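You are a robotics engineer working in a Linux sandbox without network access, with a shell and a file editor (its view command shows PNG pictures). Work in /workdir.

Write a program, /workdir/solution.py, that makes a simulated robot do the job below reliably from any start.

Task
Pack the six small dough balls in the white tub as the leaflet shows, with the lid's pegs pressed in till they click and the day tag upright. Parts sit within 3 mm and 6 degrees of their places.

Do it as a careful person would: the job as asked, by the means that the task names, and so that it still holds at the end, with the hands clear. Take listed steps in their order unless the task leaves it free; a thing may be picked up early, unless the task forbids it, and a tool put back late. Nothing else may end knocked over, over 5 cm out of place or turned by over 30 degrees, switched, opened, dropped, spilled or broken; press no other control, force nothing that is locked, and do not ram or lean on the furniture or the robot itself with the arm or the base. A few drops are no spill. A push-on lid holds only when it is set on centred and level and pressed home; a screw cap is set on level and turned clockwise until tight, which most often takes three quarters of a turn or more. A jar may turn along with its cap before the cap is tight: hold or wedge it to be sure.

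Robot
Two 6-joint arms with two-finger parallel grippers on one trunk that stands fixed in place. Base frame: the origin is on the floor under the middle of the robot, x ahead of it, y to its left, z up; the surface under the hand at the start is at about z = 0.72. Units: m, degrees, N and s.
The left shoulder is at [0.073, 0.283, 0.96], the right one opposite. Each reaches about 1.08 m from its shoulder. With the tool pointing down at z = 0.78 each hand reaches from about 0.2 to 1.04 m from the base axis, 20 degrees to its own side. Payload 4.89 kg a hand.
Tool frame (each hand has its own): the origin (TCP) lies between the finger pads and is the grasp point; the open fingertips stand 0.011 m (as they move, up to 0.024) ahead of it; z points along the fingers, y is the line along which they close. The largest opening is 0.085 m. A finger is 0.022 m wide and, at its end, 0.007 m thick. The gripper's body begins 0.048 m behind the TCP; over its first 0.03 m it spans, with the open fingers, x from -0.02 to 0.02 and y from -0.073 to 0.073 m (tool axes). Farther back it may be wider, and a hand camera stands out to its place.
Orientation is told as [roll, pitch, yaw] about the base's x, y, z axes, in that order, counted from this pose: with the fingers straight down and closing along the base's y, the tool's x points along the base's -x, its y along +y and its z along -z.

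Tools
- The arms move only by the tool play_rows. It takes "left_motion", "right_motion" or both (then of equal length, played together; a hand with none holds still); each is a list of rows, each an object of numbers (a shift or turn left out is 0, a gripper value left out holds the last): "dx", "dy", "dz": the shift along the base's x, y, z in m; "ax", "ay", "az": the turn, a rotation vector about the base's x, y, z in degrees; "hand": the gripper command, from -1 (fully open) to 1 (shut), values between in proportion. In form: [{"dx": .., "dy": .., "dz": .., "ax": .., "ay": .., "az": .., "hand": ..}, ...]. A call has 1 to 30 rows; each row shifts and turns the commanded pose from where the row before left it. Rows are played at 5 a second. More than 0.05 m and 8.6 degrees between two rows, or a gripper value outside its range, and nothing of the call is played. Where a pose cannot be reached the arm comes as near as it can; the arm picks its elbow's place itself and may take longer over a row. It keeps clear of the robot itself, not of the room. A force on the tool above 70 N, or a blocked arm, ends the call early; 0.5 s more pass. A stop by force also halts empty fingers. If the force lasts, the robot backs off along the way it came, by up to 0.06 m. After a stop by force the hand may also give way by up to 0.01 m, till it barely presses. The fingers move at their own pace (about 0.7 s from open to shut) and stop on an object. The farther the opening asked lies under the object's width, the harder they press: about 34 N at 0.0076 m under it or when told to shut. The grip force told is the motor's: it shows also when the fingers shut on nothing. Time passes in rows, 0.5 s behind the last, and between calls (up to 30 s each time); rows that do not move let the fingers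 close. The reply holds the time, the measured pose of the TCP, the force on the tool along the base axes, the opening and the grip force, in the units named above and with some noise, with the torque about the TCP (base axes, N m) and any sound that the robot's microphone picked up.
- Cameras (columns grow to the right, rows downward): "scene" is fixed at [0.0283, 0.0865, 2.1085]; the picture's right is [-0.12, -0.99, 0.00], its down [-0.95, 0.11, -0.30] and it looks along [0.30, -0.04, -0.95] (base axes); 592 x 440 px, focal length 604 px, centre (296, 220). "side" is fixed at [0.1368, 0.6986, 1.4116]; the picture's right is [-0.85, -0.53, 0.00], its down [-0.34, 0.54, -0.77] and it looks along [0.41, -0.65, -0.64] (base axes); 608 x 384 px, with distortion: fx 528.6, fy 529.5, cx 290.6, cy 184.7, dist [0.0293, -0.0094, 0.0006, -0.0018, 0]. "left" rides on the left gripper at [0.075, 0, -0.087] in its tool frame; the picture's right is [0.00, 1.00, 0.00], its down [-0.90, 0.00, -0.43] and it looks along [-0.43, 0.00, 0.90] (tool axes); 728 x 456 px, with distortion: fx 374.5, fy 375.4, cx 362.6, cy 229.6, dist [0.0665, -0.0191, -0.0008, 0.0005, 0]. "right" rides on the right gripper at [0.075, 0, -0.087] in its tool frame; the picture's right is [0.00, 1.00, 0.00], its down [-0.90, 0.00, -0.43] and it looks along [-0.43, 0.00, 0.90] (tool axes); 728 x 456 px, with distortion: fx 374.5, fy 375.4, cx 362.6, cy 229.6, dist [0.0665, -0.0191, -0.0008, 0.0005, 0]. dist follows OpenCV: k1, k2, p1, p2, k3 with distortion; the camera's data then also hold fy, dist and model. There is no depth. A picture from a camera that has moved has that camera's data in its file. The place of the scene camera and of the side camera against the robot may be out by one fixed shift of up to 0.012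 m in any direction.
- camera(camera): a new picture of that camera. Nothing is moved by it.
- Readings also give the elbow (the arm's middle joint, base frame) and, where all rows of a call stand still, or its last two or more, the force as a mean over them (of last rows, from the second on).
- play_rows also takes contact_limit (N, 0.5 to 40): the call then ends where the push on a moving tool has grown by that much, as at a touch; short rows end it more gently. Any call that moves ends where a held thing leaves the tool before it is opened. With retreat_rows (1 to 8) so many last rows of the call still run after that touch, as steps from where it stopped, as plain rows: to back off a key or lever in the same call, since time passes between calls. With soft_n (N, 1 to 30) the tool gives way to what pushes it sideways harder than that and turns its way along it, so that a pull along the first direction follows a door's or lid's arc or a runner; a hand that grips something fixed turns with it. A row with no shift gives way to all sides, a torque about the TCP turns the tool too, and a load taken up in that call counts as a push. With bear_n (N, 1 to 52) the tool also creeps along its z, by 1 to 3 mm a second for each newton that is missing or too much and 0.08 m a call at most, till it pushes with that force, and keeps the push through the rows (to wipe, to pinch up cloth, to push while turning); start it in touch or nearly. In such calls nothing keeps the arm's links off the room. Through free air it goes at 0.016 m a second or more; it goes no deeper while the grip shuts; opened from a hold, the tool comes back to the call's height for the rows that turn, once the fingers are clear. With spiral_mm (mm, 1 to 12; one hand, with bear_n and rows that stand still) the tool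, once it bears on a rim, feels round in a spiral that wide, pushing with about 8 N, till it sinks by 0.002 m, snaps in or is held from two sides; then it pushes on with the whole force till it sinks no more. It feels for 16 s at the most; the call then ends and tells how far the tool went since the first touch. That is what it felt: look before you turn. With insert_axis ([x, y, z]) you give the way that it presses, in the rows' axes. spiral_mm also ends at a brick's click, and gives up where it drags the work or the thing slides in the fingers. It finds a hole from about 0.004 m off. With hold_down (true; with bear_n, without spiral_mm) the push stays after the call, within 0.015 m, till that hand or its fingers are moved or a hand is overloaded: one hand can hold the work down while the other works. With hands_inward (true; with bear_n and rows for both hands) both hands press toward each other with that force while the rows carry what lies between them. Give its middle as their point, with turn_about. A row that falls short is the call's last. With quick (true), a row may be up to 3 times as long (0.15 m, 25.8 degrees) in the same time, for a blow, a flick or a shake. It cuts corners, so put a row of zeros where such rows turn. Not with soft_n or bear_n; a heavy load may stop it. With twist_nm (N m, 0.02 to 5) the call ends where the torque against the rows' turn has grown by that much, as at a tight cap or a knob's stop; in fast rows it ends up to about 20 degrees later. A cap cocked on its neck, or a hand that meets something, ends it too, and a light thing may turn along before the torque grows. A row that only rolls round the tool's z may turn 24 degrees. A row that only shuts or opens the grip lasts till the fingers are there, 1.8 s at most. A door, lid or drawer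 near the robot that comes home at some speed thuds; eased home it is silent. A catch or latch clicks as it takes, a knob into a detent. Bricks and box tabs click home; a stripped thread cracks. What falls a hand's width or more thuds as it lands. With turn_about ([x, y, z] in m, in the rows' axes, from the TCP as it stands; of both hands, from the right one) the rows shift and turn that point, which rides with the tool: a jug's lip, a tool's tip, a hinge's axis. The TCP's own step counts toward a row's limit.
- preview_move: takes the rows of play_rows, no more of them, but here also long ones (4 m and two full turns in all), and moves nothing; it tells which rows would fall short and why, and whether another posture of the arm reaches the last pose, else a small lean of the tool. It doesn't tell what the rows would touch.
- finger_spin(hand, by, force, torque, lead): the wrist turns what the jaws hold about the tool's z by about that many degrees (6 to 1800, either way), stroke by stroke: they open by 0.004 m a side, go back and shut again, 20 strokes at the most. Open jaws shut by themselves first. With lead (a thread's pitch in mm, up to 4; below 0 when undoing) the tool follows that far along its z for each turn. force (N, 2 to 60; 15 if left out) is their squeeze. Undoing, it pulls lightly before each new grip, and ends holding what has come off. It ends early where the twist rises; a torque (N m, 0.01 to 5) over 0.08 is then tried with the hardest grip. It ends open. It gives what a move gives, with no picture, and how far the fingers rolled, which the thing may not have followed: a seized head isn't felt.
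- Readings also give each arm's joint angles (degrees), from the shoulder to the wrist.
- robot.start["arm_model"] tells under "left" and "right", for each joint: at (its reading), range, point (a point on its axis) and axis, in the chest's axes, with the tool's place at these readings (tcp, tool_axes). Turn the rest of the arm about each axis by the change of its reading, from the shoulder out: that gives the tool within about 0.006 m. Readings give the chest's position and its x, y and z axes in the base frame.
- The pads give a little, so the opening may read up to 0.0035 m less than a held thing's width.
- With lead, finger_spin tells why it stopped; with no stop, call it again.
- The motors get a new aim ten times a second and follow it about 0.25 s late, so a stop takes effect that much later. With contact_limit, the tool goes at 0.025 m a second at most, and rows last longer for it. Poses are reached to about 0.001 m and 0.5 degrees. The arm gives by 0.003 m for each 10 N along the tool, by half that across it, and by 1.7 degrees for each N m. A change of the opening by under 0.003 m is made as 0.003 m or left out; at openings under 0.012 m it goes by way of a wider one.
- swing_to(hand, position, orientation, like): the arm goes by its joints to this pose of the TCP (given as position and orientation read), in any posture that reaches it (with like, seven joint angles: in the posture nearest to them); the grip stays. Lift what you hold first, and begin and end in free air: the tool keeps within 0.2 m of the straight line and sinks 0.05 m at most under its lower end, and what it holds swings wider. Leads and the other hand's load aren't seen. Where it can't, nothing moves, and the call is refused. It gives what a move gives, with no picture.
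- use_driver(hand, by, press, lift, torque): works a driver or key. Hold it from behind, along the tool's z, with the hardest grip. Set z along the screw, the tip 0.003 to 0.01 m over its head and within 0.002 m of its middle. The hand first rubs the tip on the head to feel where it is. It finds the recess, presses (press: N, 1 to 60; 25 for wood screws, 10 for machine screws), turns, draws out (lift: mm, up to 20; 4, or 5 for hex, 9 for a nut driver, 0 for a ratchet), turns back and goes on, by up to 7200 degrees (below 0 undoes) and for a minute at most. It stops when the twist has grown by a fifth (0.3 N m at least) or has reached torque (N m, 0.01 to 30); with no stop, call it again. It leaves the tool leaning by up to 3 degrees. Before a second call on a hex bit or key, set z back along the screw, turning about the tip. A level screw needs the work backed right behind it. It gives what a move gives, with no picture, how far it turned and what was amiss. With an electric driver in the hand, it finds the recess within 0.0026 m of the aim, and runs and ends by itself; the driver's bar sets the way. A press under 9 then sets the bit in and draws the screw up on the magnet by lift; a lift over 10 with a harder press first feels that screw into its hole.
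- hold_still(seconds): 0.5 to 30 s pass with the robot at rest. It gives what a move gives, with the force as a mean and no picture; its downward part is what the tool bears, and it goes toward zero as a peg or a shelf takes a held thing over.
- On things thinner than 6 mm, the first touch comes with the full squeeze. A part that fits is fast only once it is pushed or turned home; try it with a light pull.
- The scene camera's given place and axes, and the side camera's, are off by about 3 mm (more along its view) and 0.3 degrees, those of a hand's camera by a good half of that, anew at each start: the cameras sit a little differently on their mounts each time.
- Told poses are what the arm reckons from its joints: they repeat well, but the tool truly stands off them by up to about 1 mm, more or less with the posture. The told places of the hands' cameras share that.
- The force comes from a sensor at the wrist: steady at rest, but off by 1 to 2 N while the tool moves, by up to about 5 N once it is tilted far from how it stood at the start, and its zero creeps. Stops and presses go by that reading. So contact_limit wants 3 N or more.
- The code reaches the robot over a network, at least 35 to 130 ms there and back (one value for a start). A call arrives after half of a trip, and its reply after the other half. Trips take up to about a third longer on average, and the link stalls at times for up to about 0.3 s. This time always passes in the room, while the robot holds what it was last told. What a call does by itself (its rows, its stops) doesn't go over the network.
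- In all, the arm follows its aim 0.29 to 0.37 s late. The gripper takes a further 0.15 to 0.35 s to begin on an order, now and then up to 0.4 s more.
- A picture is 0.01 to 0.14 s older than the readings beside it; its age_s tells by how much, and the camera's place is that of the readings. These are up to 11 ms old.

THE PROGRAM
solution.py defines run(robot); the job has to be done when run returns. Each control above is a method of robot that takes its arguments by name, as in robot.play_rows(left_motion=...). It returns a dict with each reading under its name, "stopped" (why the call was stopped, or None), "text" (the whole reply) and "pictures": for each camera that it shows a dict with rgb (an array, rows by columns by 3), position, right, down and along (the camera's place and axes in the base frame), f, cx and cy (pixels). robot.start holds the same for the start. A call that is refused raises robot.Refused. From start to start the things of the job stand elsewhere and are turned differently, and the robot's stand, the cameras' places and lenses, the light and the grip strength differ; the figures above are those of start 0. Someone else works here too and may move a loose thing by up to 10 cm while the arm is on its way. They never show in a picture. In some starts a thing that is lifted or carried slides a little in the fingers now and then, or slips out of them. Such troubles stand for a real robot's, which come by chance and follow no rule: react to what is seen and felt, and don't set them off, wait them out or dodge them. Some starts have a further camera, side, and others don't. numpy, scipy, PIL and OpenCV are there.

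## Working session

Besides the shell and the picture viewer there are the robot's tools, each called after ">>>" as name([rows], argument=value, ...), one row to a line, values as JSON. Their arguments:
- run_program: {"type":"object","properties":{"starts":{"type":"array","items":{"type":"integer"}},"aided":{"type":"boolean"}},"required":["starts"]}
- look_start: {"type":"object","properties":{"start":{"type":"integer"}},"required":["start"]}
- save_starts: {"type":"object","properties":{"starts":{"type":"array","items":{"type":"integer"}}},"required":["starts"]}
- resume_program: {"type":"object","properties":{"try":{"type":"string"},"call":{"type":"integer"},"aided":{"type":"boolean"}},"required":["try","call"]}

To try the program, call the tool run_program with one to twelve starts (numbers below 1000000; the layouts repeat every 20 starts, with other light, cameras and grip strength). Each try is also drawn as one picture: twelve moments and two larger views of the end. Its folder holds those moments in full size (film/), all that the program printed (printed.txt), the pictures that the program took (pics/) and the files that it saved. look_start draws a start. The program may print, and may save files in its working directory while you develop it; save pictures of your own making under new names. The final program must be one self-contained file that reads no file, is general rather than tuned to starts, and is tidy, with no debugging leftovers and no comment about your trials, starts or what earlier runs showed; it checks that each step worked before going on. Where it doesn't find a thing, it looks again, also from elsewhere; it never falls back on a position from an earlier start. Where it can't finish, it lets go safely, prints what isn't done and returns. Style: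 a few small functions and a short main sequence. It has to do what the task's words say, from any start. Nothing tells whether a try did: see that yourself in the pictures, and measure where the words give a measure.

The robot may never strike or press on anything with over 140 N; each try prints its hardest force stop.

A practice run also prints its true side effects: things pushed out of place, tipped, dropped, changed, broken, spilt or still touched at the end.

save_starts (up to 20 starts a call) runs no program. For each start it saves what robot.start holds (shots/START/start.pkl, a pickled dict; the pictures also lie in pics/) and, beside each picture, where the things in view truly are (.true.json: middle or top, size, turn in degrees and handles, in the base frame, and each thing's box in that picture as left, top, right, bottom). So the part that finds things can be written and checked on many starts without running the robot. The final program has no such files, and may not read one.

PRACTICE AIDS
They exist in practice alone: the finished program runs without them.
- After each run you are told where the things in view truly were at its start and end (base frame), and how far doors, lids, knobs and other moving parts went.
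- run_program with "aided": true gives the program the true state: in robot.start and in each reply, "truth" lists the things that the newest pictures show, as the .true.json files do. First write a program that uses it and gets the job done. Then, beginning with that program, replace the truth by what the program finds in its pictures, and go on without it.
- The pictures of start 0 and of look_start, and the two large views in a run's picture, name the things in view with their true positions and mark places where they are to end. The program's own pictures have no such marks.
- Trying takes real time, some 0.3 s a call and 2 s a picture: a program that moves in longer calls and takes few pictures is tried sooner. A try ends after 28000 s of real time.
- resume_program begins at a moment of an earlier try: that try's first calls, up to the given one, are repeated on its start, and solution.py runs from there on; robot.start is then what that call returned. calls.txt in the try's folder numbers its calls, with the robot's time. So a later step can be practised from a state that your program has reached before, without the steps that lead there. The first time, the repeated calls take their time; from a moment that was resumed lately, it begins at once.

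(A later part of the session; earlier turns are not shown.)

```bash
cd /workdir; cat runs/011_start6/printed.txt | tail -20; grep -v "ranked" runs/011_start6/log.txt | cut -c1-230 | tail -90
```

```text
short divider: it doesn't go in; looking again
short divider: the tub is not to be seen; looking again
Stopped: no hand can get at the short divider. Not in place: short divider, dough ball, dough ball, dough ball, dough ball, dough ball, dough ball, lid, peg, peg, day tag
  gripped 4.0 34.9 [-0.1  0.   0.6]
  tub [-0.25 -0.26  0.09] 0.93
  in hand 14.8 [ 0.   0.  -6.6] -6.4 [0.33, 0.18] | true in hand [ 0.6 -0.2 -0.4] tilt 0
    ! right row 20 (right hand): the force on the tool changed by as mu [] [651.1 -17 792.3 4.1 6.4 0.1] [-0.2 -0.1  0.2] 4.0
    felt [651.1 -17 792.3 4.1 6.4 0.1] [-0.1 -0.1 27.8] [-0.2 -0.1  0.2]
  tub [ 0.21 -0.78  0.12] 0.9
  in hand 0.9 [0.9 0.  0.4] 0.0 [0.96, 0.19] | true in hand [0.7 0.5 6. ] tilt 6
    ! right row 18 (right hand): the force on the tool changed by as mu [] [649.8 -16.5 796.5 4.1 6.9 0.2] [ 1.1 -0.3  0.8] 4.0
    felt [649.8 -16.5 796.5 4.1 6.9 0.2] [ 0.4  0.7 32.2] [ 1.1 -0.3  0.8]
  tub [-0.25  0.2  -0.01] 0.92
  in hand 1.7 [-0.   0.   0.8] 0.7 [0.66, 0.21] | true in hand [-0.3  0.3  6.7] tilt 7
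    ! right row 19 (right hand): the force on the tool changed by as mu [] [649.8 -17.3 794 4.2 5.9 0.2] [ 1.9  0.8 -1.2] 4.0
    felt [649.8 -17.3 794 4.2 5.9 0.2] [ 0.6 -0.4 30.2] [ 1.9  0.8 -1.2]
  tub [ 0.63 -0.65  0.1 ] 0.92
  in hand 2.6 [ 0.4 -0.   0.2] 1.8 [0.99, 0.25] | true in hand [-0.   0.5  6.3] tilt 7
    ! right row 18 (right hand): the force on the tool changed by as mu [] [648.4 -17.4 797.8 4.4 4.1 0] [ 0.6 -0.4  0. ] 4.0
    felt [648.4 -17.4 797.8 4.4 4.1 0] [ 1.   0.3 33.4] [ 0.6 -0.4  0. ]
FAILED it doesn't go in [647 -17 835 4 3 0] 385.9
    ! right row 11 (right hand): the force on the tool changed by as mu [] [394.7 -67.9 769.2 99.5 3.8 -0.2] [ 0.1 -0.1  0.7] 4.0
 SURVEY short divider [394. -65.]
  inspect short divider [398.3 -90 726 -81 0 0] level 0.9 [0.76, 0.62] | true-seen [-0.3  1.   0. ] tilt 0
  options right 28 16[20 0 38 0 0 0] 16[-20 0 38 0 0 0]
  last look [0 0 0 0 0 0] 0.97 1.0 | true-seen [-0.3  1.   0. ] tilt 0
    felt [394.7 -70.3 764.4 98.8 0.2 -0.4] [-0.5 -0.1  0.7] [-0.3  0.3 -0.8]
  gripped 4.0 35.8 [-0.1  0.1 -0.4]
  tub [-0.41 -0.24  0.07] 0.92
  in hand 35.1 [  2.    0.  -25.5] -7.6 [0.33, 0.49] | true in hand [  0.2   0.3 -17.3] tilt 1
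    ! right row 22 (right hand): the force on the tool changed by as mu [] [651.4 -17.4 810.2 4.6 7.7 0.4] [2.4 0.  0.7] 4.0
    felt [651.4 -17.4 810.2 4.6 7.7 0.4] [ 1.6 -0.4 27.1] [2.4 0.  0.7]
  tub [ 0.08 -0.17 -0.01] 0.93
  in hand 20.4 [-1.5  0.   8.6] 9.1 [0.29, 0.98] | true in hand [-1.5 -0.1  8.4] tilt 9
    felt [644.8 -17.4 779.9 4.6 -1.4 0.2] [0.7 0.2 2.1] [0.3 1.9 4.8]
  tub [-0.67 -0.46  0.25] 0.81
  inspect short divider [626.4 -22.5 723.6 4.5 0.2 -6.9] FREE 4.5 [0.33, 0.77] | true-seen [-0.3  2.5  0.5] tilt 0
  SITS? [ 0.2 -2.2 -0.5] 6.9
  options right 27 18[-20 0 38 0 0 0] 18[20 0 38 0 0 0]
  last look [0 -0.2 0 0.2 0 0] 0.95 1.0 | true-seen [-0.3  2.6  0.5] tilt 0
    felt [606.1 -19.5 761 4.8 0.3 -7] [-0.2  0.2 -0.1] [0.7 0.  0.1]
  gripped 4.4 35.5 [ 0.5 -0.5 -0.1]
  tub [-0.38 -2.84 -1.94] 0.13
  tub [ 73.23 185.5   -8.66] 0.12
    no reach left ['[412 -474 972 0 0 0]', '[520 -544 972 0 0 0]', '[520 -404 972 0 0 0]'] row 3, 4, 5 (row 3: joint 3 at its end (1 is at the shoulder); short by 0.083 m an
    no reach left ['[508 -474 972 0 0 0]', '[604 -544 972 0 0 0]', '[604 -404 972 0 0 0]'] row 3, 4, 5 (row 3: joint 3 at its end (1 is at the shoulder); short by 0.126 m an
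    no reach left ['[518 -579 972 90 0 0]', '[588 -471 972 90 0 0]', '[448 -471 972 90 0 0]'] row 3, 4, 5 (row 3: joint 3 at its end (1 is at the shoulder); short by 0.236 m an
    no reach left ['[518 -368 972 -90 0 0]', '[448 -476 972 -90 0 0]', '[588 -476 972 -90 0 0]'] row 2, 3, 4 (row 2: joint 3 at its end (1 is at the shoulder); short by 0.026 m an
  tub [ 461.71 -149.54   -4.47] 0.1
  tub [ 175.39 -164.82   -4.92] 0.1
  tub [  1.34 200.62  -9.  ] 0.18
  tub [ 48.51 168.4   -8.48] 0.16
    no reach left ['[554 -300 972 0 0 0]', '[663 -370 972 0 0 0]', '[663 -230 972 0 0 0]'] row 2, 3 (row 2: joint 3 at its end (1 is at the shoulder); short by 0.115 m and 0
    no reach left ['[650 -300 972 0 0 0]', '[747 -370 972 0 0 0]', '[747 -230 972 0 0 0]'] row 1, 2, 3 (row 1: joint 3 at its end (1 is at the shoulder); short by 0.046 m an
    no reach left ['[660 -406 972 90 0 0]', '[730 -297 972 90 0 0]', '[590 -297 972 90 0 0]'] row 2, 3, 4 (row 2: joint 3 at its end (1 is at the shoulder); short by 0.139 m an
    no reach left ['[660 -194 972 -90 0 0]', '[590 -303 972 -90 0 0]', '[730 -303 972 -90 0 0]'] row 3, 4 (row 3: joint 3 at its end (1 is at the shoulder); short by 0.022 m and 0
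  tub [540.38 -89.61  -5.24] 0.07
    no reach left ['[374 -300 972 0 0 0]', '[483 -370 972 0 0 0]', '[483 -230 972 0 0 0]'] row 3 (row 3: joint 3 at its end (1 is at the shoulder); short by 0.009 m and 0.0 
    no reach left ['[470 -300 972 0 0 0]', '[567 -370 972 0 0 0]', '[567 -230 972 0 0 0]'] row 3, 4 (row 3: joint 3 at its end (1 is at the shoulder); short by 0.055 m and 0
    no reach left ['[480 -406 972 90 0 0]', '[550 -297 972 90 0 0]', '[410 -297 972 90 0 0]'] row 3, 4 (row 3: joint 3 at its end (1 is at the shoulder); short by 0.043 m and 4
  tub [380.61 -91.58 -94.53] 0.12
  tub [ 147.22 -241.87   -4.77] 0.11
  tub [-67.15 244.83  81.29] 0.14
  tub [-313.49  -47.06   81.66] 0.11
    no reach left ['[194 -300 972 0 0 0]', '[303 -370 972 0 0 0]', '[303 -230 972 0 0 0]'] row 2, 3, 4 (row 2: the arm would meet the other arm; short by 0.11 m and 0.0 degr
    no reach left ['[290 -300 972 0 0 0]', '[387 -370 972 0 0 0]', '[387 -230 972 0 0 0]'] row 2 (row 2: the arm would meet the other arm; short by 0.034 m and 0.0 degrees; 
    no reach left ['[300 -406 972 90 0 0]', '[370 -297 972 90 0 0]', '[230 -297 972 90 0 0]'] row 4 (row 4: the arm would meet the other arm; short by 0.079 m and 0.0 degrees; 
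    no reach left ['[300 -194 972 -90 0 0]', '[230 -303 972 -90 0 0]', '[370 -303 972 -90 0 0]'] row 3, 4 (row 3: the arm would meet the other arm; short by 0.086 m and 0.0 degree
    ! right  ['heard: thud, thud'] [293.6 -367.5 965.9 -1.3 1.8 0.3] [ 0.  -0.1 -0.3] 4.0
  tub [ 192.47 -247.39   -4.37] 0.1
  tub [-486.51 -190.94   -4.42] 0.11
FAILED the tub is not to be seen [303 370 973 0 0 0] 648.6
    ! right row 21 (right hand): the held thing left the tool; the comm [] [604.5 -18.9 821.3 4.3 0.3 -6.9] [-0.4  0.1  0.3] 0.0
 SURVEY short divider [606. -13.]
  tub [211.53  82.44 -94.5 ] 0.07
  fallen:
  tub [  4.67 -18.9   -7.36] 0.01
  inspect short divider [628.9 -60.2 719.2 176.3 -0.4 -89.6] FREE 50.2 [0.0, 0.0] | true-seen [ 1.2 -0.8  2.6] tilt 90
 SURVEY short divider [630. -68.]
  tub [137.48 176.59  -8.95] 0.11
  fallen:
 SURVEY short divider [616. -67.]
  tub [138.67 173.99  -9.16] 0.11
  fallen:
  tub [-8.01  8.18 -8.11] 0.0
  inspect short divider [786.4 -47.4 775.4 -20.3 30.5 -90.5] FREE 123.2 [0.0, 0.0] | true-seen [-163.3  -46.6  -53.3] tilt 90
 SURVEY short divider [660   0]
  tub [  2.18 201.18  -8.91] 0.16
  fallen:
  tub [  4.5  -17.21  -7.89] 0.01
  inspect short divider [630.3 -61.3 721.5 176.3 0.2 -90.4] FREE 50.2 [0.0, 0.88] | true-seen [-0.2  0.2  0.6] tilt 90
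  options right 0
  options left 0
```

View /workdir/runs/011_start6/film.png

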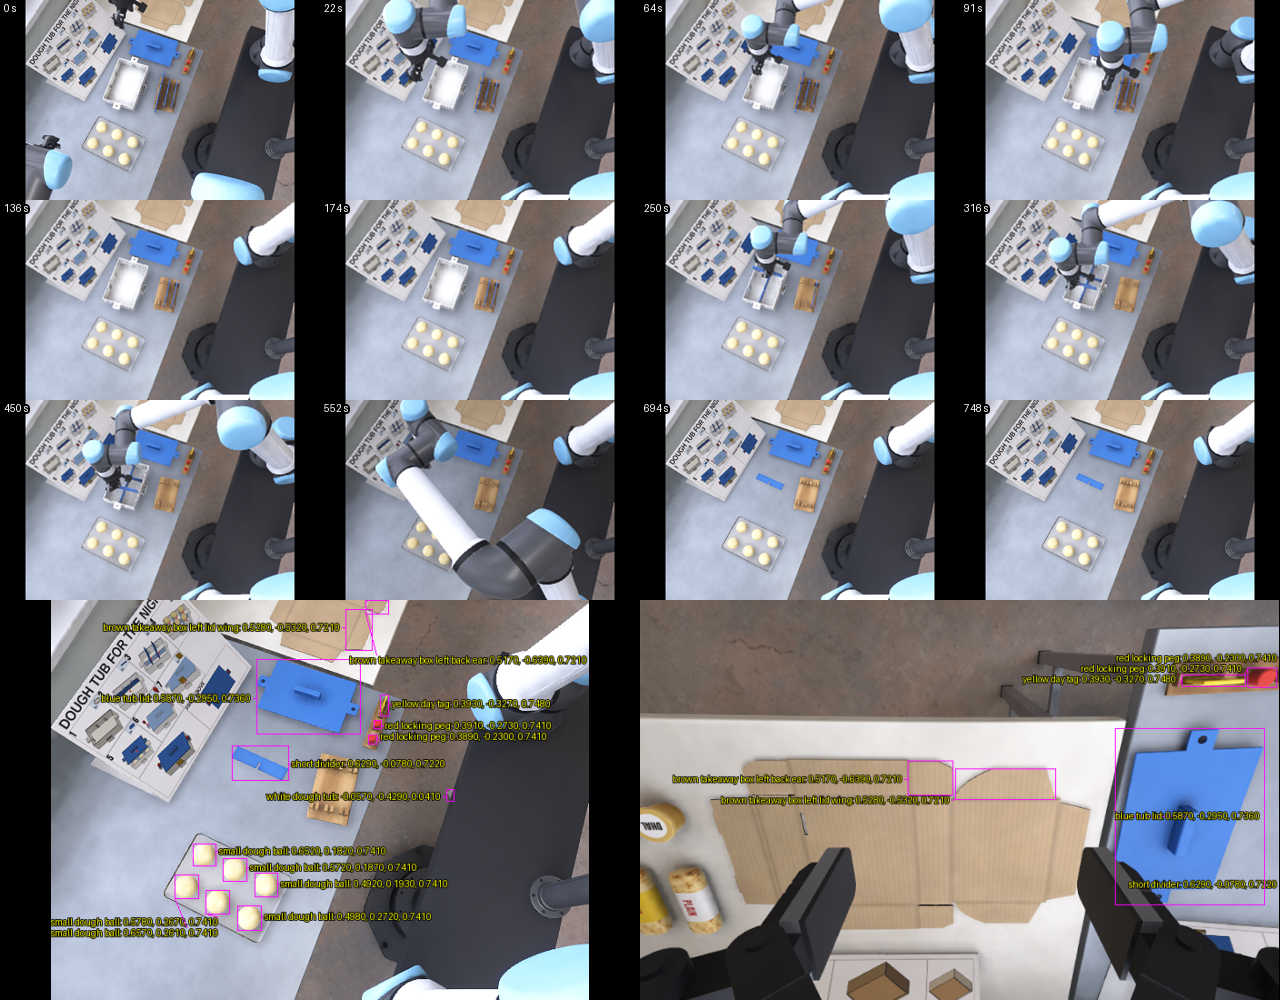

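```bash
cd /workdir; grep -v "ranked" runs/011_start6/log.txt | cut -c1-200 | head -48; for s in 2; do echo ==== $s; cat runs/011_start$s/printed.txt | tail; grep -v "ranked\|  tub " runs/011_start$s/log.txt | cut -c1-200 ; done
```

```text
  tub [ 82.79 -50.36 -85.78] 0.59
calibrated left [-0.79 -0.82 -0.64 -0.36 0.18 0.05] [631.46 -53.36 720 -85.67 0 0] [1.06 1.05 1.  ] [0.95, 0.82, 0.95, 0.93, 0.88]
calibrated right [-3.47 0.65 -2.58 -0.1 0.1 0.12] [632.2 -53.32 720 -85.65 0 0] [1.02 1.   1.  ] [0.9, 0.93, 0.93, 0.91, 0.81]
STEP long divider 67.8
 SURVEY long divider [ 482. -118.]
  inspect long divider [469.2 -77.8 726 -80.8 0 0] level 0.9 [0.88, 0.67] | true-seen [-0.2  0.8  0. ] tilt 0
  options right 34 15[0 0 38 0 0 0] 18[0 0 38 0 0 0]
  last look [0 0 0 0 0 0] 0.95 0.99 | true-seen [-0.2  0.8  0. ] tilt 0
    felt [469.7 -77.2 764.1 99.3 0.1 0] [0.5 0.6 0.4] [ 0.4 -0.1  0.1]
  gripped 4.0 34.7 [0.1 0.2 0.3]
  tub [0.22 0.12 0.03] 0.34
  tub [-0.19 -0.79 -0.02] 0.93
  tub [0.43 0.87 0.01] 0.33
  tub [ 0.04  0.05 -0.01] 0.92
  tub [0.3  0.79 0.02] 0.35
  tub [ 0.01 -0.09  0.01] 0.92
  in hand 1.8 [ 1.1 -0.   0.1] 0.6 [0.29, 0.88] | true in hand [ 0.7  0.8 -0.4] tilt 0
    felt [632.3 -53.8 762.4 94.2 -0.3 0] [ 0.9 -0.   2.2] [ 0.7 -1.2  3.8]
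  tub [1.2  0.7  0.05] 0.85
  inspect long divider [632.8 -53.5 724 -85.7 0 0] level 1.8 [0.86, 0.71] | true-seen [-0.8  0.5  0. ] tilt 0
  SITS? [-0.9  0.8  0. ] 0.1
STEP short divider 224.4
  inspect short divider [433.4 -83.2 726 -80.8 0 0] level 0.4 [0.69, 0.79] | true-seen [-0.4  0.2  0. ] tilt 0
  options right 30 15[-20 0 38 0 0 0] 15[20 0 38 0 0 0]
  last look [0 -0.2 0 0 0 0] 0.37 0.97 | true-seen [-0.6  0.2  0. ] tilt 0
    felt [437.1 -102.7 764.5 99.6 -0.2 0.3] [0.3 0.2 0.8] [0.2 0.1 0.8]
  gripped 4.0 35.0 [ 0.1 -0.1  0.7]
  tub [ 0.1  -0.05  0.06] 0.95
  in hand 1.7 [ 1.1 -0.   0.5] 0.5 [0.0, 0.89] | true in hand [ 0.5 -0.3  0.2] tilt 0
    ! right row 27 (right hand): the force on the tool changed by as mu [] [614 -91.8 762.8 4.2 0 0.3] [ 0.2 -0.4  0.3] 4.0
    felt [614 -91.8 762.8 4.2 0 0.3] [-0.1  0.2  2.2] [ 0.2 -0.4  0.3]
  tub [ 0.12 -0.87 -0.39] 0.77
  inspect short divider [633.8 -91 724 4.3 0 0] level 1.3 [0.98, 0.75] | true-seen [0.2 0.  0. ] tilt 0
  SITS? [ 0.  -0.5  0. ] 0.2
STEP short divider 279.7
  inspect short divider [397.8 -88.9 726 -80.8 0 0] level 1.2 [0.74, 0.58] | true-seen [-0.8  0.9  0. ] tilt 0
  options right 30 16[20 0 38 0 0 0] 16[-20 0 38 0 0 0]
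  last look [0 -0.4 0 0 0 0] 0.97 1.0 | true-seen [-1.2  0.8  0. ] tilt 0
    felt [394.7 -68.3 764.5 99.6 0.1 -0.2] [-0.3  0.8  0.8] [0.1 0.  0.4]
  gripped 4.0 34.9 [-0.1  0.   0.6]
  tub [-0.25 -0.26  0.09] 0.93
  in hand 14.8 [ 0.   0.  -6.6] -6.4 [0.33, 0.18] | true in hand [ 0.6 -0.2 -0.4] tilt 0
    ! right row 20 (right hand): the force on the tool changed by as mu [] [651.1 -17 792.3 4.1 6.4 0.1] [-0.2 -0.1  0.2] 4.0
    felt [651.1 -17 792.3 4.1 6.4 0.1] [-0.1 -0.1 27.8] [-0.2 -0.1  0.2]
  tub [ 0.21 -0.78  0.12] 0.9
  in hand 0.9 [0.9 0.  0.4] 0.0 [0.96, 0.19] | true in hand [0.7 0.5 6. ] tilt 6
    ! right row 18 (right hand): the force on the tool changed by as mu [] [649.8 -16.5 796.5 4.1 6.9 0.2] [ 1.1 -0.3  0.8] 4.0
    felt [649.8 -16.5 796.5 4.1 6.9 0.2] [ 0.4  0.7 32.2] [ 1.1 -0.3  0.8]
==== 2
short divider: it is not between the fingers; looking again
Stopped: no hand can get at the dough ball. Not in place: dough ball, dough ball, dough ball, dough ball, dough ball, lid, peg, peg, day tag
calibrated left [0.56 0.71 4.19 -0.11 -0.08 -0.09] [473.7 -3.67 720 -86.34 0 0] [1.03 1.01 1.  ] [0.94, 0.73, 0.9, 0.96, 0.88]
calibrated right [0.01 -1.58 0.24 -0.12 0 0] [473.55 -4.28 720 -86.28 0 0] [1.   1.06 1.1 ] [0.94, 0.81, 0.93, 0.9, 0.82]
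STEP long divider 65.5
 SURVEY long divider [331.   4.]
  inspect long divider [331.6 14.2 726 -86.2 0 0] level 1.6 [0.9, 0.85] | true-seen [ 0.4 -0.2  0. ] tilt 0
  options right 34 11[0 0 38 0 0 0] 15[-15 0 38 0 0 0]
  last look [0 -0.4 0 0 0 0] 0.48 1.0 | true-seen [-0.1 -0.2  0. ] tilt 0
    felt [332.8 14.7 763.8 94.1 0.1 -0.4] [0.7 0.5 0.1] [0.6 0.7 0. ]
  gripped 4.0 35.1 [0.9 0.3 0.1]
  in hand 7.8 [-0.3 -0.  -7.3] -0.3 [0.31, 0.78] | true in hand [ 0.4  0.1 -7.7] tilt 0
    felt [473.9 -4.6 769.1 93.7 0.3 -0.1] [ 0.1 -0.8  2. ] [-0.3 -0.7  4.2]
  inspect long divider [473.2 -4.8 724 -86.2 0 0] level 0.9 [0.79, 0.72] | true-seen [ 0.8 -0.2  0. ] tilt 0
  SITS? [-0.4 -0.1  0. ] 0.0
STEP short divider 219.7
  inspect short divider [298.9 11.9 726 -86.3 -0.2 5.3] FREE 3.3 [0.48, 0.65] | true-seen [-1.4  0.1  0.1] tilt 0
  options right 30 18[-20 0 38 0 0 0] 19[20 0 38 0 0 0]
  last look [0 -0.5 0 0.1 0 0] 0.37 0.96 | true-seen [-1.8  0.1  0. ] tilt 0
    felt [297.7 -8.3 763.6 93.5 0.6 -5.4] [ 0.5 -0.2 -0.1] [0.8 0.5 0.7]
  gripped 4.0 35.0 [1.  0.2 0.7]
  in hand 2.0 [1.2 0.  0.2] -0.9 [0.0, 0.82] | true in hand [0.2 0.1 0.1] tilt 1
    ! right row 27 (right hand): the force on the tool changed by as mu [] [454.3 -42.7 761.8 3.6 0 0] [0.1 0.  0. ] 4.0
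    felt [454.3 -42.7 761.8 3.6 0 0] [-0.4 -0.3  2.3] [0.1 0.  0. ]
  inspect short divider [473.9 -41.7 724 3.6 0 0] level 1.3 [0.99, 0.96] | true-seen [1.1 0.7 0. ] tilt 0
  SITS? [-0.5 -0.3  0. ] 0.2
STEP short divider 272.7
  inspect short divider [262.2 9.3 726 -86.5 0 0] level 0.9 [0.85, 0.61] | true-seen [0.8 0.7 0. ] tilt 0
  options right 28 14[-20 0 38 0 0 0] 14[20 0 38 0 0 0]
  last look [0 -0.7 0 0 0 0] 0.36 0.96 | true-seen [0.1 0.6 0. ] tilt 0
    felt [264.6 -10.6 763.5 93.9 -0.3 -0.2] [ 0.5  0.  -0.2] [ 1.   0.1 -0.4]
  gripped 4.0 35.0 [ 1.5  0.2 -0.3]
    ! right row 4 (right hand): the held thing left the tool; the comma [] [264.4 -10.9 783.8 93.9 -0.3 -0.2] [ 0.9  0.4 -0.8] 0.0
FAILED it is not between the fingers [264 -11 784 94 0 0] 291.9
 SURVEY short divider [264. -11.]
  inspect short divider [262.6 8.8 726 -86.2 0 0] level 0.8 [0.93, 0.61] | true-seen [0.4 0.2 0. ] tilt 0
  options right 28 14[-20 0 38 0 0 0] 14[20 0 38 0 0 0]
  last look [0 -0.5 0 -0.1 0 0] 0.36 0.96 | true-seen [-0.1  0.2  0. ] tilt 0
    felt [263.9 -11.3 763.7 93.7 0.1 0.2] [-0.5 -0.2  0. ] [0.5 0.3 0.2]
  gripped 4.0 35.6 [0.6 0.2 0.5]
  in hand 0.5 [ 0.1  0.  -0.3] -0.1 [0.0, 0.52] | true in hand [ 1.1 -0.5 -0. ] tilt 0
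    felt [449.2 29.3 761.8 3.5 -0.1 -0.2] [0.4 0.4 2.2] [-1.5  1.4  4.2]
  inspect short divider [468.7 30.2 724 3.7 0 0] level 0.9 [0.99, 0.72] | true-seen [ 1.3 -0.2  0. ] tilt 0
  SITS? [-0.1 -0.6  0. ] 0.0
STEP dough ball 361.9
  inspect dough ball [316.8 222.4 724 0 0 0] level 0.6 [0.97, 1.0] | true-seen [ 0.2 -0.4  0. ] tilt 0
  options left 24 10[0 0 34 45 0 0] 11[0 0 34 45 0 0]
  last look [-0.6 -0.1 0 0 0 0] 0.93 1.0 | true-seen [ 0.8 -0.4  0. ] tilt 0
    felt [316.3 222.4 757.4 -11.2 0.4 0.1] [ 0.1 -0.   0.6] [0.  0.1 0.6]
  gripped 46.8 3.9 [ 0.2 -0.5  3.1]
  in hand 0.7 [ 0.5 -0.  -0.5] 0.0 [0.48, 0.76] | true in hand [ 1.1 -0.1 -0.2] tilt 1
    felt [513.6 -74.2 758.7 -41.7 0.1 0.1] [0.6 0.3 0.4] [ 0.2  0.  -0.3]
  inspect dough ball [513.8 -74.8 724 -86.4 0 0] level 2.1 [0.46, 0.54] | true-seen [ 0.2 -0.2  0. ] tilt 0
  SITS? [0.5 1.  0. ] 0.0
STEP dough ball 416.4
    no reach left ['[166 282 972 0 0 0]', '[274 212 972 0 0 0]', '[274 352 972 0 0 0]'] row 1 (row 1: the arm would meet the robot's body; short by 0.061 m and 0.0 degree
 SURVEY dough ball [271. 282.]
  inspect dough ball [274.4 290.4 724 0 0 0] level 0.1 [0.97, 0.95] | true-seen [ 0.6 -0.4  0. ] tilt 0
  options left 24 35[0 0 34 45 0 0] 36[0 0 34 45 0 0]
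    no reach left ['[274 290 808 4 0 0]', '[274 290 758 4 0 0]', '[439 -79 757 -41 0 0]'] row 4, 7, 8 (row 4: the arm would meet the robot's body; short by 0.015 m and 0.0 
    no reach left ['[274 290 808 -11 0 0]', '[274 290 758 -11 0 0]', '[439 -79 757 -41 0 0]'] row 3, 6, 7 (row 3: the arm would meet the robot's body; short by 0.015 m and 0.0 
    no reach left ['[274 290 808 19 0 0]', '[274 290 758 19 0 0]', '[439 -79 757 -41 0 0]'] row 4, 7, 8 (row 4: the arm would meet the robot's body; short by 0.015 m and 0.0 
    no reach left ['[274 290 808 -26 0 0]', '[274 290 758 -26 0 0]', '[439 -79 757 -41 0 0]'] row 3, 6, 7 (row 3: the arm would meet the robot's body; short by 0.015 m and 0.0 
    no reach left ['[274 290 808 34 0 0]', '[274 290 758 34 0 0]', '[439 -79 757 -41 0 0]'] row 4, 7, 8 (row 4: the arm would meet the robot's body; short by 0.015 m and 0.0 
    no reach left ['[274 290 808 -41 0 0]', '[274 290 758 -41 0 0]', '[439 -79 757 -41 0 0]'] row 3, 6, 7 (row 3: the arm would meet the robot's body; short by 0.015 m and 0.0 
    no reach left ['[274 290 808 49 0 0]', '[274 290 758 49 0 0]', '[439 -79 757 -41 0 0]'] row 4, 7, 8 (row 4: the arm would meet the robot's body; short by 0.015 m and 0.0 
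    no reach left ['[274 290 808 -56 0 0]', '[274 290 758 -56 0 0]', '[439 -79 757 -41 0 0]'] row 3, 6, 7 (row 3: the arm would meet the robot's body; short by 0.015 m and 0.0 
    no reach left ['[274 290 808 64 0 0]', '[274 290 758 64 0 0]', '[439 -79 757 -41 0 0]'] row 4, 7, 8 (row 4: the arm would meet the robot's body; short by 0.015 m and 0.0 
    no reach left ['[274 290 808 -71 0 0]', '[274 290 758 -71 0 0]', '[439 -79 757 -41 0 0]'] row 3, 6, 7 (row 3: the arm would meet the robot's body; short by 0.015 m and 0.0 
    no reach left ['[274 290 808 79 0 0]', '[274 290 758 79 0 0]', '[439 -79 757 -41 0 0]'] row 4, 7, 8 (row 4: the arm would meet the robot's body; short by 0.015 m and 0.0 
    no reach left ['[274 290 808 -86 0 0]', '[274 290 758 -86 0 0]', '[439 -79 757 -41 0 0]'] row 3, 6, 7 (row 3: the arm would meet the robot's body; short by 0.015 m and 0.0 
    no reach left ['[274 290 808 94 0 0]', '[274 290 758 94 0 0]', '[439 -79 757 -41 0 0]'] row 5, 8, 9 (row 5: the arm would meet the robot's body; short by 0.016 m and 0.0 
    no reach left ['[274 290 808 -101 0 0]', '[274 290 758 -101 0 0]', '[439 -79 757 -41 0 0]'] row 3, 6, 7 (row 3: the arm would meet the robot's body; short by 0.015 m and 0.0 
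    no reach left ['[274 290 808 109 0 0]', '[274 290 758 109 0 0]', '[439 -79 757 -41 0 0]'] row 5, 8, 9 (row 5: the arm would meet the robot's body; short by 0.016 m and 0.0 
    no reach left ['[274 290 808 -116 0 0]', '[274 290 758 -116 0 0]', '[439 -79 757 -41 0 0]'] row 3, 6, 7 (row 3: the arm would meet the robot's body; short by 0.015 m and 0.0 
    no reach left ['[274 290 808 124 0 0]', '[274 290 758 124 0 0]', '[439 -79 757 -41 0 0]'] row 5, 8, 9 (row 5: the arm would meet the robot's body; short by 0.016 m and 0.0 
    no reach left ['[274 290 808 -131 0 0]', '[274 290 758 -131 0 0]', '[439 -79 757 -41 0 0]'] row 3, 6, 7 (row 3: the arm would meet the robot's body; short by 0.015 m and 0.0 
    no reach left ['[274 290 808 139 0 0]', '[274 290 758 139 0 0]', '[439 -79 757 -41 0 0]'] row 5, 8, 9 (row 5: the arm would meet the robot's body; short by 0.016 m and 0.0 
    no reach left ['[274 290 808 -146 0 0]', '[274 290 758 -146 0 0]', '[439 -79 757 -41 0 0]'] row 3, 6, 7 (row 3: the arm would meet the robot's body; short by 0.015 m and 0.0 
  options right 24 3[0 0 34 45 0 0] 3[0 0 34 45 0 0]
    no reach right ['[274 290 808 64 0 0]', '[274 290 758 64 0 0]', '[439 -79 757 49 0 0]']  row 2, 3, 4, 5, 6, 7 (row 2: the arm would meet the other arm; short by 0.054 m a
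    no reach right ['[274 290 808 79 0 0]', '[274 290 758 79 0 0]', '[439 -79 757 49 0 0]']  row 2, 3, 4, 5, 6, 7 (row 2: the arm would meet the other arm; short by 0.052 m a
    no reach right ['[274 290 808 49 0 0]', '[274 290 758 49 0 0]', '[439 -79 757 49 0 0]']  row 2, 3, 4, 5, 6, 7 (row 2: the arm would meet the other arm; short by 0.054 m a
    no reach right ['[274 290 808 94 0 0]', '[274 290 758 94 0 0]', '[439 -79 757 49 0 0]']  row 2, 3, 4, 5, 6, 7 (row 2: the arm would meet the other arm; short by 0.041 m a
    no reach right ['[274 290 808 34 0 0]', '[274 290 758 34 0 0]', '[439 -79 757 49 0 0]']  row 2, 3, 4, 5, 6, 7 (row 2: the arm would meet the other arm; short by 0.048 m a
    no reach right ['[274 290 808 109 0 0]', '[274 290 758 109 0 0]', '[439 -79 757 49 0 0]']  row 2, 3, 4, 5, 6, 7 (row 2: the arm would meet the other arm; short by 0.023 m a
    no reach right ['[274 290 808 19 0 0]', '[274 290 758 19 0 0]', '[439 -79 757 49 0 0]']  row 2, 3, 4, 5, 6, 7 (row 2: the arm would meet the other arm; short by 0.032 m a
    no reach right ['[274 290 808 124 0 0]', '[274 290 758 124 0 0]', '[439 -79 757 49 0 0]']  row 2, 3, 4, 5, 6, 7 (row 2: the arm would meet the other arm; short by 0.026 m a
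    no reach right ['[274 290 808 4 0 0]', '[274 290 758 4 0 0]', '[439 -79 757 49 0 0]']  row 2, 3, 4, 5, 6, 7 (row 2: the arm would meet the other arm; short by 0.058 m a
    no reach right ['[274 290 808 139 0 0]', '[274 290 758 139 0 0]', '[439 -79 757 49 0 0]']  row 2, 3, 4, 5, 6, 7 (row 2: the arm would meet the other arm; short by 0.032 m a
    no reach right ['[274 290 808 -11 0 0]', '[274 290 758 -11 0 0]', '[439 -79 757 49 0 0]']  row 2, 3, 4, 5, 6, 7, 8 (row 2: the arm would meet the other arm; short by 0.078 
    no reach right ['[274 290 808 154 0 0]', '[274 290 758 154 0 0]', '[439 -79 757 49 0 0]']  row 2, 3, 4, 5, 6, 7 (row 2: the arm would meet the other arm; short by 0.029 m a
    no reach right ['[274 290 808 -26 0 0]', '[274 290 758 -26 0 0]', '[439 -79 757 49 0 0]']  row 2, 3, 4, 5, 6, 7, 8 (row 2: the arm would meet the other arm; short by 0.091 
    no reach right ['[274 290 808 169 0 0]', '[274 290 758 169 0 0]', '[439 -79 757 49 0 0]']  row 2, 3, 4, 5, 6, 7 (row 2: the arm would meet the other arm; short by 0.03 m an
    no reach right ['[274 290 808 -41 0 0]', '[274 290 758 -41 0 0]', '[439 -79 757 49 0 0]']  row 2, 3, 4, 5, 6, 7, 8 (row 2: the arm would meet the other arm; short by 0.096 
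    no reach right ['[274 290 808 -56 0 0]', '[274 290 758 -56 0 0]', '[439 -79 757 49 0 0]']  row 2, 3, 4, 5, 6, 7, 8 (row 2: the arm would meet the other arm; short by 0.096 
    no reach right ['[274 290 808 -71 0 0]', '[274 290 758 -71 0 0]', '[439 -79 757 49 0 0]']  row 2, 3, 4, 5, 6, 7, 8 (row 2: the arm would meet the other arm; short by 0.075 
    no reach right ['[274 290 808 -86 0 0]', '[274 290 758 -86 0 0]', '[439 -79 757 49 0 0]']  row 2, 3, 4, 5, 6, 7 (row 2: the arm would meet the other arm; short by 0.033 m a
    no reach right ['[274 290 808 -101 0 0]', '[274 290 758 -101 0 0]', '[439 -79 757 49 0 0]']  row 2, 3, 4, 5, 6, 7, 8 (row 2: the arm would meet the other arm; short by 0.046 
    no reach right ['[274 290 808 -116 0 0]', '[274 290 758 -116 0 0]', '[439 -79 757 49 0 0]']  row 2, 3, 4, 5, 6, 7, 8 (row 2: the arm would meet the other arm; short by 0.054 
```

```bash
cd /workdir; for s in 10 9; do echo ==== $s; cat runs/011_start$s/printed.txt | tail; grep -v "ranked\|  tub \|options" runs/011_start$s/log.txt | cut -c1-170 ; done
```

```text
==== 10
Stopped: no hand can get at the dough ball. Not in place: dough ball, dough ball, dough ball, dough ball, lid, peg, peg, day tag
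calibrated left [1 -0.97 0.46 -0.3 -0.07 -0.06] [458.78 13 720 -90.31 0 0] [1.   1.03 1.09] [0.95, 0.81, 0.93, 0.89, 0.88]
calibrated right [-0.34 -1.12 -2.32 -0.31 0.11 -0.28] [457.83 13.91 720 -90.35 0 0] [1.   1.07 1.15] [0.95, 0.75, 0.94, 0.96, 0.89]
STEP long divider 68.3
 SURVEY long divider [317.  29.]
  inspect long divider [319.5 36.9 726 -80.9 0 0] level 1.2 [0.93, 0.85] | true-seen [1.5 0.1 0. ] tilt 0
  last look [0 -0.3 0 0 0 0] 0.97 1.0 | true-seen [1.2 0.1 0. ] tilt 0
    felt [320.2 36.5 764.2 99.3 -0.2 -0.2] [ 0.4 -0.4  0.5] [-0.5  0.2  0.4]
  gripped 4.0 31.2 [-0.3  0.3  0.5]
  in hand 3.7 [-1.6 -0.   1.9] 0.7 [0.32, 0.52] | true in hand [-0.6 -0.6  0.1] tilt 0
    ! right row 28 (right hand): the force on the tool changed by as mu [] [457.9 14.3 761.9 89.5 -0.3 0.1] [-0.1  0.4  0.8] 4.0
    felt [457.9 14.3 761.9 89.5 -0.3 0.1] [0.  0.3 3.6] [-0.1  0.4  0.8]
  inspect long divider [457.3 14.5 724 -90.3 0 0] level 0.6 [0.79, 0.66] | true-seen [ 1.7 -0.5  0. ] tilt 0
  SITS? [-0.4 -0.4  0. ] 0.0
STEP short divider 147.1
  inspect short divider [284.3 31 726 -80.9 0 0] level 0.2 [0.81, 0.9] | true-seen [0.7 0.  0. ] tilt 0
  last look [0 -0.1 0 -0.1 0 0] 0.98 1.0 | true-seen [0.7 0.  0. ] tilt 0
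    felt [281.4 50.2 763.7 99 -0.2 0] [ 0.2 -0.5  0. ] [0.  0.9 0.4]
  gripped 4.0 31.7 [-0.2  0.7  0.7]
  in hand 1.6 [ 1.1 -0.   1.2] -0.0 [0.32, 0.69] | true in hand [0.3 0.2 0.3] tilt 0
    felt [476.4 -22.4 761.6 -0.4 -0.2 0.3] [ 0.3 -0.2  1.9] [-1.7  0.2  6.2]
  inspect short divider [456.7 -21.9 724 -0.4 0 0] level 1.3 [0.98, 0.39] | true-seen [ 0.3 -1.1  0. ] tilt 0
  SITS? [ 0.5 -0.3  0. ] 0.3
STEP short divider 202.9
  inspect short divider [252.9 25.8 726.3 -81.1 -0.4 7.2] FREE 4.4 [0.44, 0.75] | true-seen [-0.7 -0.5 -0.2] tilt 0
  last look [0 0 0 0.1 0 0] 0.99 1.0 | true-seen [-0.8 -0.6 -0.2] tilt 0
    felt [245.2 44.4 763.8 99.3 0.3 -7.5] [ 0.1 -0.7  0.2] [-0.2  0.4  0.5]
  gripped 4.0 31.1 [-0.3  0.2  0.8]
  in hand 10.2 [-1.9 -0.  -1.3] -6.6 [0.99, 0.0] | true in hand [ 0.3 -0.3 -1.2] tilt 6
    ! right row 28 (right hand): the force on the tool changed by as mu [] [479.4 50 761.7 -0.4 6.9 0.2] [0.1 1.2 0.3] 4.0
    felt [479.4 50 761.7 -0.4 6.9 0.2] [0.1 0.1 3. ] [0.1 1.2 0.3]
  inspect short divider [456.3 50.5 724 -0.2 0 0] level 1.7 [0.95, 0.62] | true-seen [ 0.7 -0.5  0. ] tilt 0
  SITS? [0.5 0.1 0. ] 0.2
STEP dough ball 258.5
 SURVEY dough ball [502. 326.]
  fallen:
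  inspect dough ball [512.2 318.4 724 0 0 0] level 1.1 [0.89, 0.95] | true-seen [-0.2  0.6  0. ] tilt 0
  last look [-0.6 0.1 0 0 0 0] 0.94 1.0 | true-seen [0.3 0.5 0. ] tilt 0
    felt [511.9 318.3 757.5 0 0 0] [ 0.2 -0.2  0.7] [-0.1 -0.2  0.6]
  gripped 46.8 4.3 [ 0.  -0.1  3. ]
  in hand 0.9 [-0.9  0.   0.1] 0.0 [0.52, 0.87] | true in hand [ 0.8  0.  -0.6] tilt 0
    felt [492.9 -58.7 758.5 -45.2 0 0.3] [-0.2 -0.1  0.3] [-0.2 -0.2 -0.2]
  inspect dough ball [492.6 -59 724 -90.4 0 0] level 1.7 [0.4, 0.37] | true-seen [0.4 0.  0. ] tilt 0
  SITS? [ 0.5 -0.5  0. ] 0.0
STEP dough ball 326.0
  inspect dough ball [436.1 343.4 724 0 0 0] level 0.6 [0.81, 0.93] | true-seen [-0.1 -0.4  0. ] tilt 0
  last look [-0.6 0 0 0 0 0] 0.91 0.96 | true-seen [ 0.4 -0.3  0. ] tilt 0
    felt [435.7 342.7 757.1 14.8 -0.1 -0.1] [ 0.1 -0.6  0.3] [ 0.  -0.2  0.9]
  gripped 46.8 3.7 [-0.1  0.   3.1]
  in hand 2.2 [-1.5  0.   1.6] 0.0 [0.49, 0.64] | true in hand [0.4 0.3 0. ] tilt 1
    felt [418.9 -58.2 758.8 -45.5 0 -0.2] [-0.1 -0.1  0.7] [ 0.1 -0.2  0. ]
  inspect dough ball [419.3 -59 724 -90.4 0 0] level 1.1 [0.62, 0.87] | true-seen [-0.3  1.   0. ] tilt 0
  SITS? [0.8 0.3 0. ] 0.0
STEP dough ball 377.7
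  inspect dough ball [487.5 242.3 724 0 0 0] level 1.2 [0.92, 0.93] | true-seen [-0.5  0.7  0. ] tilt 0
  last look [-0.7 0.2 0 0 0 0] 0.92 1.0 | true-seen [0.2 0.5 0. ] tilt 0
    felt [487.4 241.9 757.8 -0.3 0 0] [ 0.6 -0.6  1. ] [-0.3 -0.8  0.4]
  gripped 46.8 3.7 [-0.2 -0.6  2.6]
  in hand 0.6 [-0.6 -0.  -0. ] 0.0 [0.48, 0.82] | true in hand [ 0.6  0.3 -0.6] tilt 0
    felt [494 13.3 759.3 -45.6 0.2 -0.2] [0.1 0.4 0.8] [ 0.1 -0.2 -0.2]
  inspect dough ball [494.5 13.7 720.4 -90.4 0 0] FREE 3.8 [0.2, 0.4] | true-seen [-0.5  0.3  3.6] tilt 0
 SURVEY dough ball [556.  -2.]
  fallen:
  inspect dough ball [494.5 13.2 720.1 0 0 0] level 2.3 [0.73, 0.53] | true-seen [-0.5  0.8  3.9] tilt 0
  SITS? [ 0.1  0.8 -3.9] 0.0
==== 9
dough ball: it is not between the fingers; looking again
Stopped: no hand can get at the dough ball. Not in place: dough ball, dough ball, lid, peg, peg, day tag
calibrated left [-0.06 0.07 -3.44 -0.16 0.01 0.24] [455.35 -130.61 720 -85.49 0 0] [1.11 1.07 1.  ] [0.94, 0.74, 0.88, 0.93, 0.92]
calibrated right [-0.07 0.02 2.23 0.03 0.22 0.2] [454.92 -129.88 720 -85.61 0 0] [1.09 1.06 1.  ] [0.93, 0.82, 0.94, 0.92, 0.85]
STEP long divider 66.2
 SURVEY long divider [ 313. -147.]
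  inspect long divider [316.3 -134 726 -86.1 0 0] level 0.2 [0.98, 0.9] | true-seen [0.7 0.  0. ] tilt 0
  last look [0 -0.2 0 0 0 0] 0.45 1.0 | true-seen [ 0.5 -0.   0. ] tilt 0
    felt [317 -133.7 763.9 93.9 -0.1 -0.1] [0.5 0.3 0.2] [-0.1 -0.8  0.6]
  gripped 4.1 29.4 [ 0.  -0.8  0.4]
  in hand 3.4 [-0.9 -0.   2.4] 0.4 [0.24, 0.62] | true in hand [-0.2  0.5  0.2] tilt 0
    ! right row 28 (right hand): the force on the tool changed by as mu [] [455.3 -129.7 761.8 94.4 -0.3 0.1] [ 0.  -0.6  0.7] 4.1
    felt [455.3 -129.7 761.8 94.4 -0.3 0.1] [0.2 0.6 4.3] [ 0.  -0.6  0.7]
  inspect long divider [455.7 -130.3 724 -85.6 0 0] level 0.6 [0.81, 0.83] | true-seen [0.3 0.3 0. ] tilt 0
  SITS? [-0.3  0.8  0. ] 0.0
STEP short divider 223.5
  inspect short divider [280.3 -136.7 726 -86.1 0 0] level 0.9 [0.96, 0.68] | true-seen [0.7 0.7 0. ] tilt 0
  last look [0 -0.4 0 0 0 0] 0.98 1.0 | true-seen [0.3 0.7 0. ] tilt 0
    felt [279.6 -116.6 763.7 94.3 -0.3 0.3] [0.3 0.2 0. ] [ 0.  -0.8  0.3]
  gripped 4.1 29.6 [ 0.1 -0.8  0.1]
  in hand 2.3 [0.8 0.  1.4] 0.5 [0.3, 0.94] | true in hand [0.6 0.4 0.6] tilt 0
    ! right row 28 (right hand): the force on the tool changed by as mu [] [476.8 -164.3 761.7 4.6 -0.3 -0.2] [ 0.5 -0.7  0.1] 4.1
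    felt [476.8 -164.3 761.7 4.6 -0.3 -0.2] [0.1 0.7 2. ] [ 0.5 -0.7  0.1]
  inspect short divider [455.9 -166.4 724 4.5 0 0] level 0.7 [0.75, 0.74] | true-seen [1.1 0.4 0. ] tilt 0
  SITS? [-0.4 -0.5  0. ] 0.3
STEP short divider 279.2
  inspect short divider [244.6 -139.5 726 -86.1 0 0] level 1.3 [0.62, 0.51] | true-seen [0.4 0.5 0. ] tilt 0
  last look [0 -0.2 0 0 0 0] 0.98 1.0 | true-seen [0.2 0.5 0. ] tilt 0
    felt [241.7 -90.5 763.7 94.1 0 -0.5] [0.2 0.1 0. ] [ 0.2 -0.5  0.2]
  gripped 4.1 29.3 [ 0.3 -0.3  0.1]
  in hand 6.5 [ 6.2 -0.   1.2] 0.5 [0.33, 0.32] | true in hand [0.6 0.2 0. ] tilt 0
    ! right row 26 (right hand): the force on the tool changed by as mu [] [491.7 -90.2 772.8 4.3 -0.2 0] [-0.1 -0.4 -1. ] 4.1
    felt [491.7 -90.2 772.8 4.3 -0.2 0] [-0.6  1.2 14. ] [-0.1 -0.4 -1. ]
  in hand 44.5 [-11.6   0.   19.9] 17.8 [0.26, 0.15] | true in hand [-2.6  0.2 16.1] tilt 18
    ! right row 13 (right hand): the force on the tool changed by as mu [] [495.9 -89.4 805.2 5 -21.2 -0.2] [-0.5 -0.9  0.7] 4.1
    felt [495.9 -89.4 805.2 5 -21.2 -0.2] [-3.4 -0.5 49.4] [-0.5 -0.9  0.7]
  in hand 4.6 [-4.3 -0.   1.6] 0.2 [0.28, 0.32] | true in hand [ 9.2  0.4 -3.7] tilt 0
    ! right row 12 (right hand): the force on the tool changed by as mu [] [500.6 -88.5 805.4 5 -21.2 0] [-0.2 -0.2  0. ] 4.1
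    felt [500.6 -88.5 805.4 5 -21.2 0] [-2.9  0.2 49.6] [-0.2 -0.2  0. ]
  in hand 15.0 [14.2  0.  -4.7] -0.2 [0.27, 0.37] | true in hand [13.3 -0.4 -6.1] tilt 0
    ! right row 29 (right hand): the force on the tool changed by as mu [] [488.6 -89.9 758.5 5 -18.3 0.1] [-0.6 -0.3 -0.1] 4.1
    felt [488.6 -89.9 758.5 5 -18.3 0.1] [-0.4  0.1  2.9] [-0.6 -0.3 -0.1]
  inspect short divider [446.3 -93.9 724 5 0 0] level 0.7 [0.33, 0.83] | true-seen [ 0.7 -0.1  0. ] tilt 0
  SITS? [ 0.3 -0.2  0. ] 0.5
STEP dough ball 400.1
 SURVEY dough ball [396. 105.]
  fallen:
  inspect dough ball [480 133.6 723.2 0 0 0] level 0.9 [0.86, 0.94] | true-seen [-0.   0.4  0.8] tilt 0
  last look [-0.1 0.2 0 0 0 0] 0.46 0.76 | true-seen [-0.   0.2  0.8] tilt 0
    felt [480 133.8 755.7 -24.6 0.3 0.2] [-0.   0.  -0.3] [0.2 0.2 0.6]
  gripped 44.1 4.3 [-0.7  0.1  2.8]
  in hand 1.0 [-0.4  0.   0.9] 0.0 [0.48, 0.83] | true in hand [ 0.   0.5 -0. ] tilt 1
    felt [494.2 -198.6 758.6 -39.5 -0.3 0.1] [0.6 0.  0.8] [0.2 0.3 0.3]
  inspect dough ball [494.1 -199.2 724 -84.4 0 0] level 1.2 [0.39, 0.44] | true-seen [0.9 1.2 0. ] tilt 0
  SITS? [0.6 0.4 0. ] 0.0
STEP dough ball 466.5
  inspect dough ball [402.3 114.4 724 0 0 0] level 0.4 [0.86, 0.95] | true-seen [-0.3  0.6  0. ] tilt 0
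  last look [0 0.4 0 0 0 0] 0.45 0.74 | true-seen [-0.4  0.3  0. ] tilt 0
    felt [401.8 114.9 756.9 -24.4 0 0] [-0.6  0.2  0.1] [-0.4  0.8  0.7]
  gripped 44.4 5.4 [-1.   1.2  3.8]
    no reach right ['[300 -325 965 45 -30 0]']  row 1 (row 1: the arm would meet the robot's body; short by 0.086 m and 15.0 degr
  in hand 1.2 [-0.4 -0.  -1.1] 0.0 [0.39, 0.51] | true in hand [-0.2  1.1 -0.6] tilt 0
    felt [419.2 -204.7 758.6 -39.4 0 0.1] [-0.4  0.5  0.4] [-0.1  0.9 -0.3]
  inspect dough ball [419.3 -205.7 724 -84.4 0 0] level 0.6 [0.91, 0.98] | true-seen [0.7 0.7 0. ] tilt 0
  SITS? [-0.3 -0.6  0. ] 0.0
STEP dough ball 515.6
  inspect dough ball [324.7 95.2 724 0 0 0] level 0.2 [0.8, 0.57] | true-seen [0.3 0.8 0. ] tilt 0
  last look [-0.5 0.1 0 0 0 0] 0.4 0.74 | true-seen [0.6 0.4 0. ] tilt 0
    felt [324.6 94.7 757.1 -39.3 -0.2 0] [ 0.2 -0.9  0.3] [-0.1  0.2  0.5]
  gripped 43.5 5.4 [0.  0.7 3. ]
  in hand 0.5 [-0.5 -0.  -0.2] 0.0 [0.41, 1.0] | true in hand [ 0.5  0.5 -0.1] tilt 1
    felt [488 -127.3 759.3 -39.7 0.2 0.3] [ 0.9 -0.2  1.3] [ 0.  -0.2 -0.3]
  inspect dough ball [488.2 -127.9 724 -84.4 0 0] level 1.9 [0.27, 0.3] | true-seen [-0.2  1.9  0. ] tilt 0
 SURVEY dough ball [ 551. -136.]
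  fallen:
  inspect dough ball [488.5 -127.7 721.9 0 0 0] level 0.3 [0.75, 0.46] | true-seen [-0.5  1.7  2.1] tilt 0
  SITS? [ 0.6  1.6 -2.1] 0.0
STEP dough ball 580.4
  inspect dough ball [383.1 192.1 724 0 0 0] level 0.1 [0.92, 0.98] | true-seen [-0.1  0.9  0. ] tilt 0
  last look [-0.1 0.3 0 0 0 0] 0.48 0.77 | true-seen [0.  0.6 0. ] tilt 0
    felt [383.2 192.5 756.4 -9.2 0.1 0] [ 0.2  0.1 -0.4] [0.2 0.3 0.8]
  gripped 43.5 7.0 [-0.6 -0.3  3.5]
    ! left row 9 (left hand): the held thing left the tool; the comman [] [416.1 -30.5 903.7 -31.4 0 0.2] [ 0.2 -0.5 -0.3] 46.1
FAILED it is not between the fingers [416 -30 904 -31 0 0] 603.8
 SURVEY dough ball [416. -30.]
  fallen:
  inspect dough ball [399.4 -78.5 727.3 0 0 0] FREE 3.5 [0.23, 0.26] | true-seen [-0.4  2.5  3.7] tilt 120
  inspect dough ball [305.7 173 724 0 0 0] level 0.2 [0.95, 0.32] | true-seen [0.3 1.  0. ] tilt 0
  last look [-0.3 0.2 0 0 0 0] 0.33 0.63 | true-seen [0.6 0.7 0. ] tilt 0
    felt [305.4 173.2 757.1 -24.4 -0.1 -0.2] [-0.  -0.1  0.3] [-0.2  0.4  0.7]
    ! left row 3 (left hand): the held thing left the tool; the comman [] [305.4 173.1 756.7 -24.4 -0.1 -0.2] [0.1 0.4 0.9] 46.1
  gripped 45.5 1.5 [0.  0.6 1. ]
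    no reach right ['[293 -254 965 45 -30 0]']  row 1 (row 1: the arm would meet the robot's body; short by 0.125 m and 17.0 degr
  in hand 1.7 [ 0.2  0.  -1.7] 0.0 [0.63, 0.42] | true in hand [-0.3  0.4 -0.8] tilt 0
    felt [413.1 -133.1 757.2 -39.3 0 -0.1] [0.  0.6 0.5] [0.2 0.3 0.4]
  inspect dough ball [413 -134.9 724 -84.4 0 0] level 1.9 [0.41, 0.34] | true-seen [1.  1.9 0. ] tilt 0
  SITS? [ 0.8 -0.3  0. ] 0.0
STEP dough ball 675.5
 SURVEY dough ball [454. 201.]
  fallen:
  inspect dough ball [461.1 211.5 724 0 0 0] level 0.3 [0.9, 0.58] | true-seen [-0.1  0.5  0. ] tilt 0
  last look [-0.1 -0.1 0 0 0 0] 0.91 0.96 | true-seen [0.1 0.6 0. ] tilt 0
    felt [461.2 211.4 757.7 -9.4 -0.3 0.1] [ 0.3 -0.   0.9] [ 0.  -0.3  0. ]
    ! left row 3 (left hand): the held thing left the tool; the comman [] [461 211.7 757 -9.4 0 0] [-0.4  0.2  0.4] 46.1
  gripped 46.1 1.5 [-0.3  0.4  0.2]
  in hand 1.1 [-1.   0.   0.2] 0.0 [0.66, 0.73] | true in hand [ 0.   0.3 -0.1] tilt 0
    felt [480.4 -55.1 758 -39.6 -0.2 0] [0.5 0.2 0.9] [ 0.4  0.5 -0.4]
  inspect dough ball [480 -56 724 -84.4 0 0] level 0.5 [0.27, 0.28] | true-seen [1. 1. 0.] tilt 0
 SURVEY dough ball [543. -64.]
  fallen:
  inspect dough ball [480.4 -56 720.2 0 0 0] level 2.7 [0.68, 0.37] | true-seen [0.6 1.  3.8] tilt 0
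  SITS? [ 0.6  0.4 -3.8] 0.0
```

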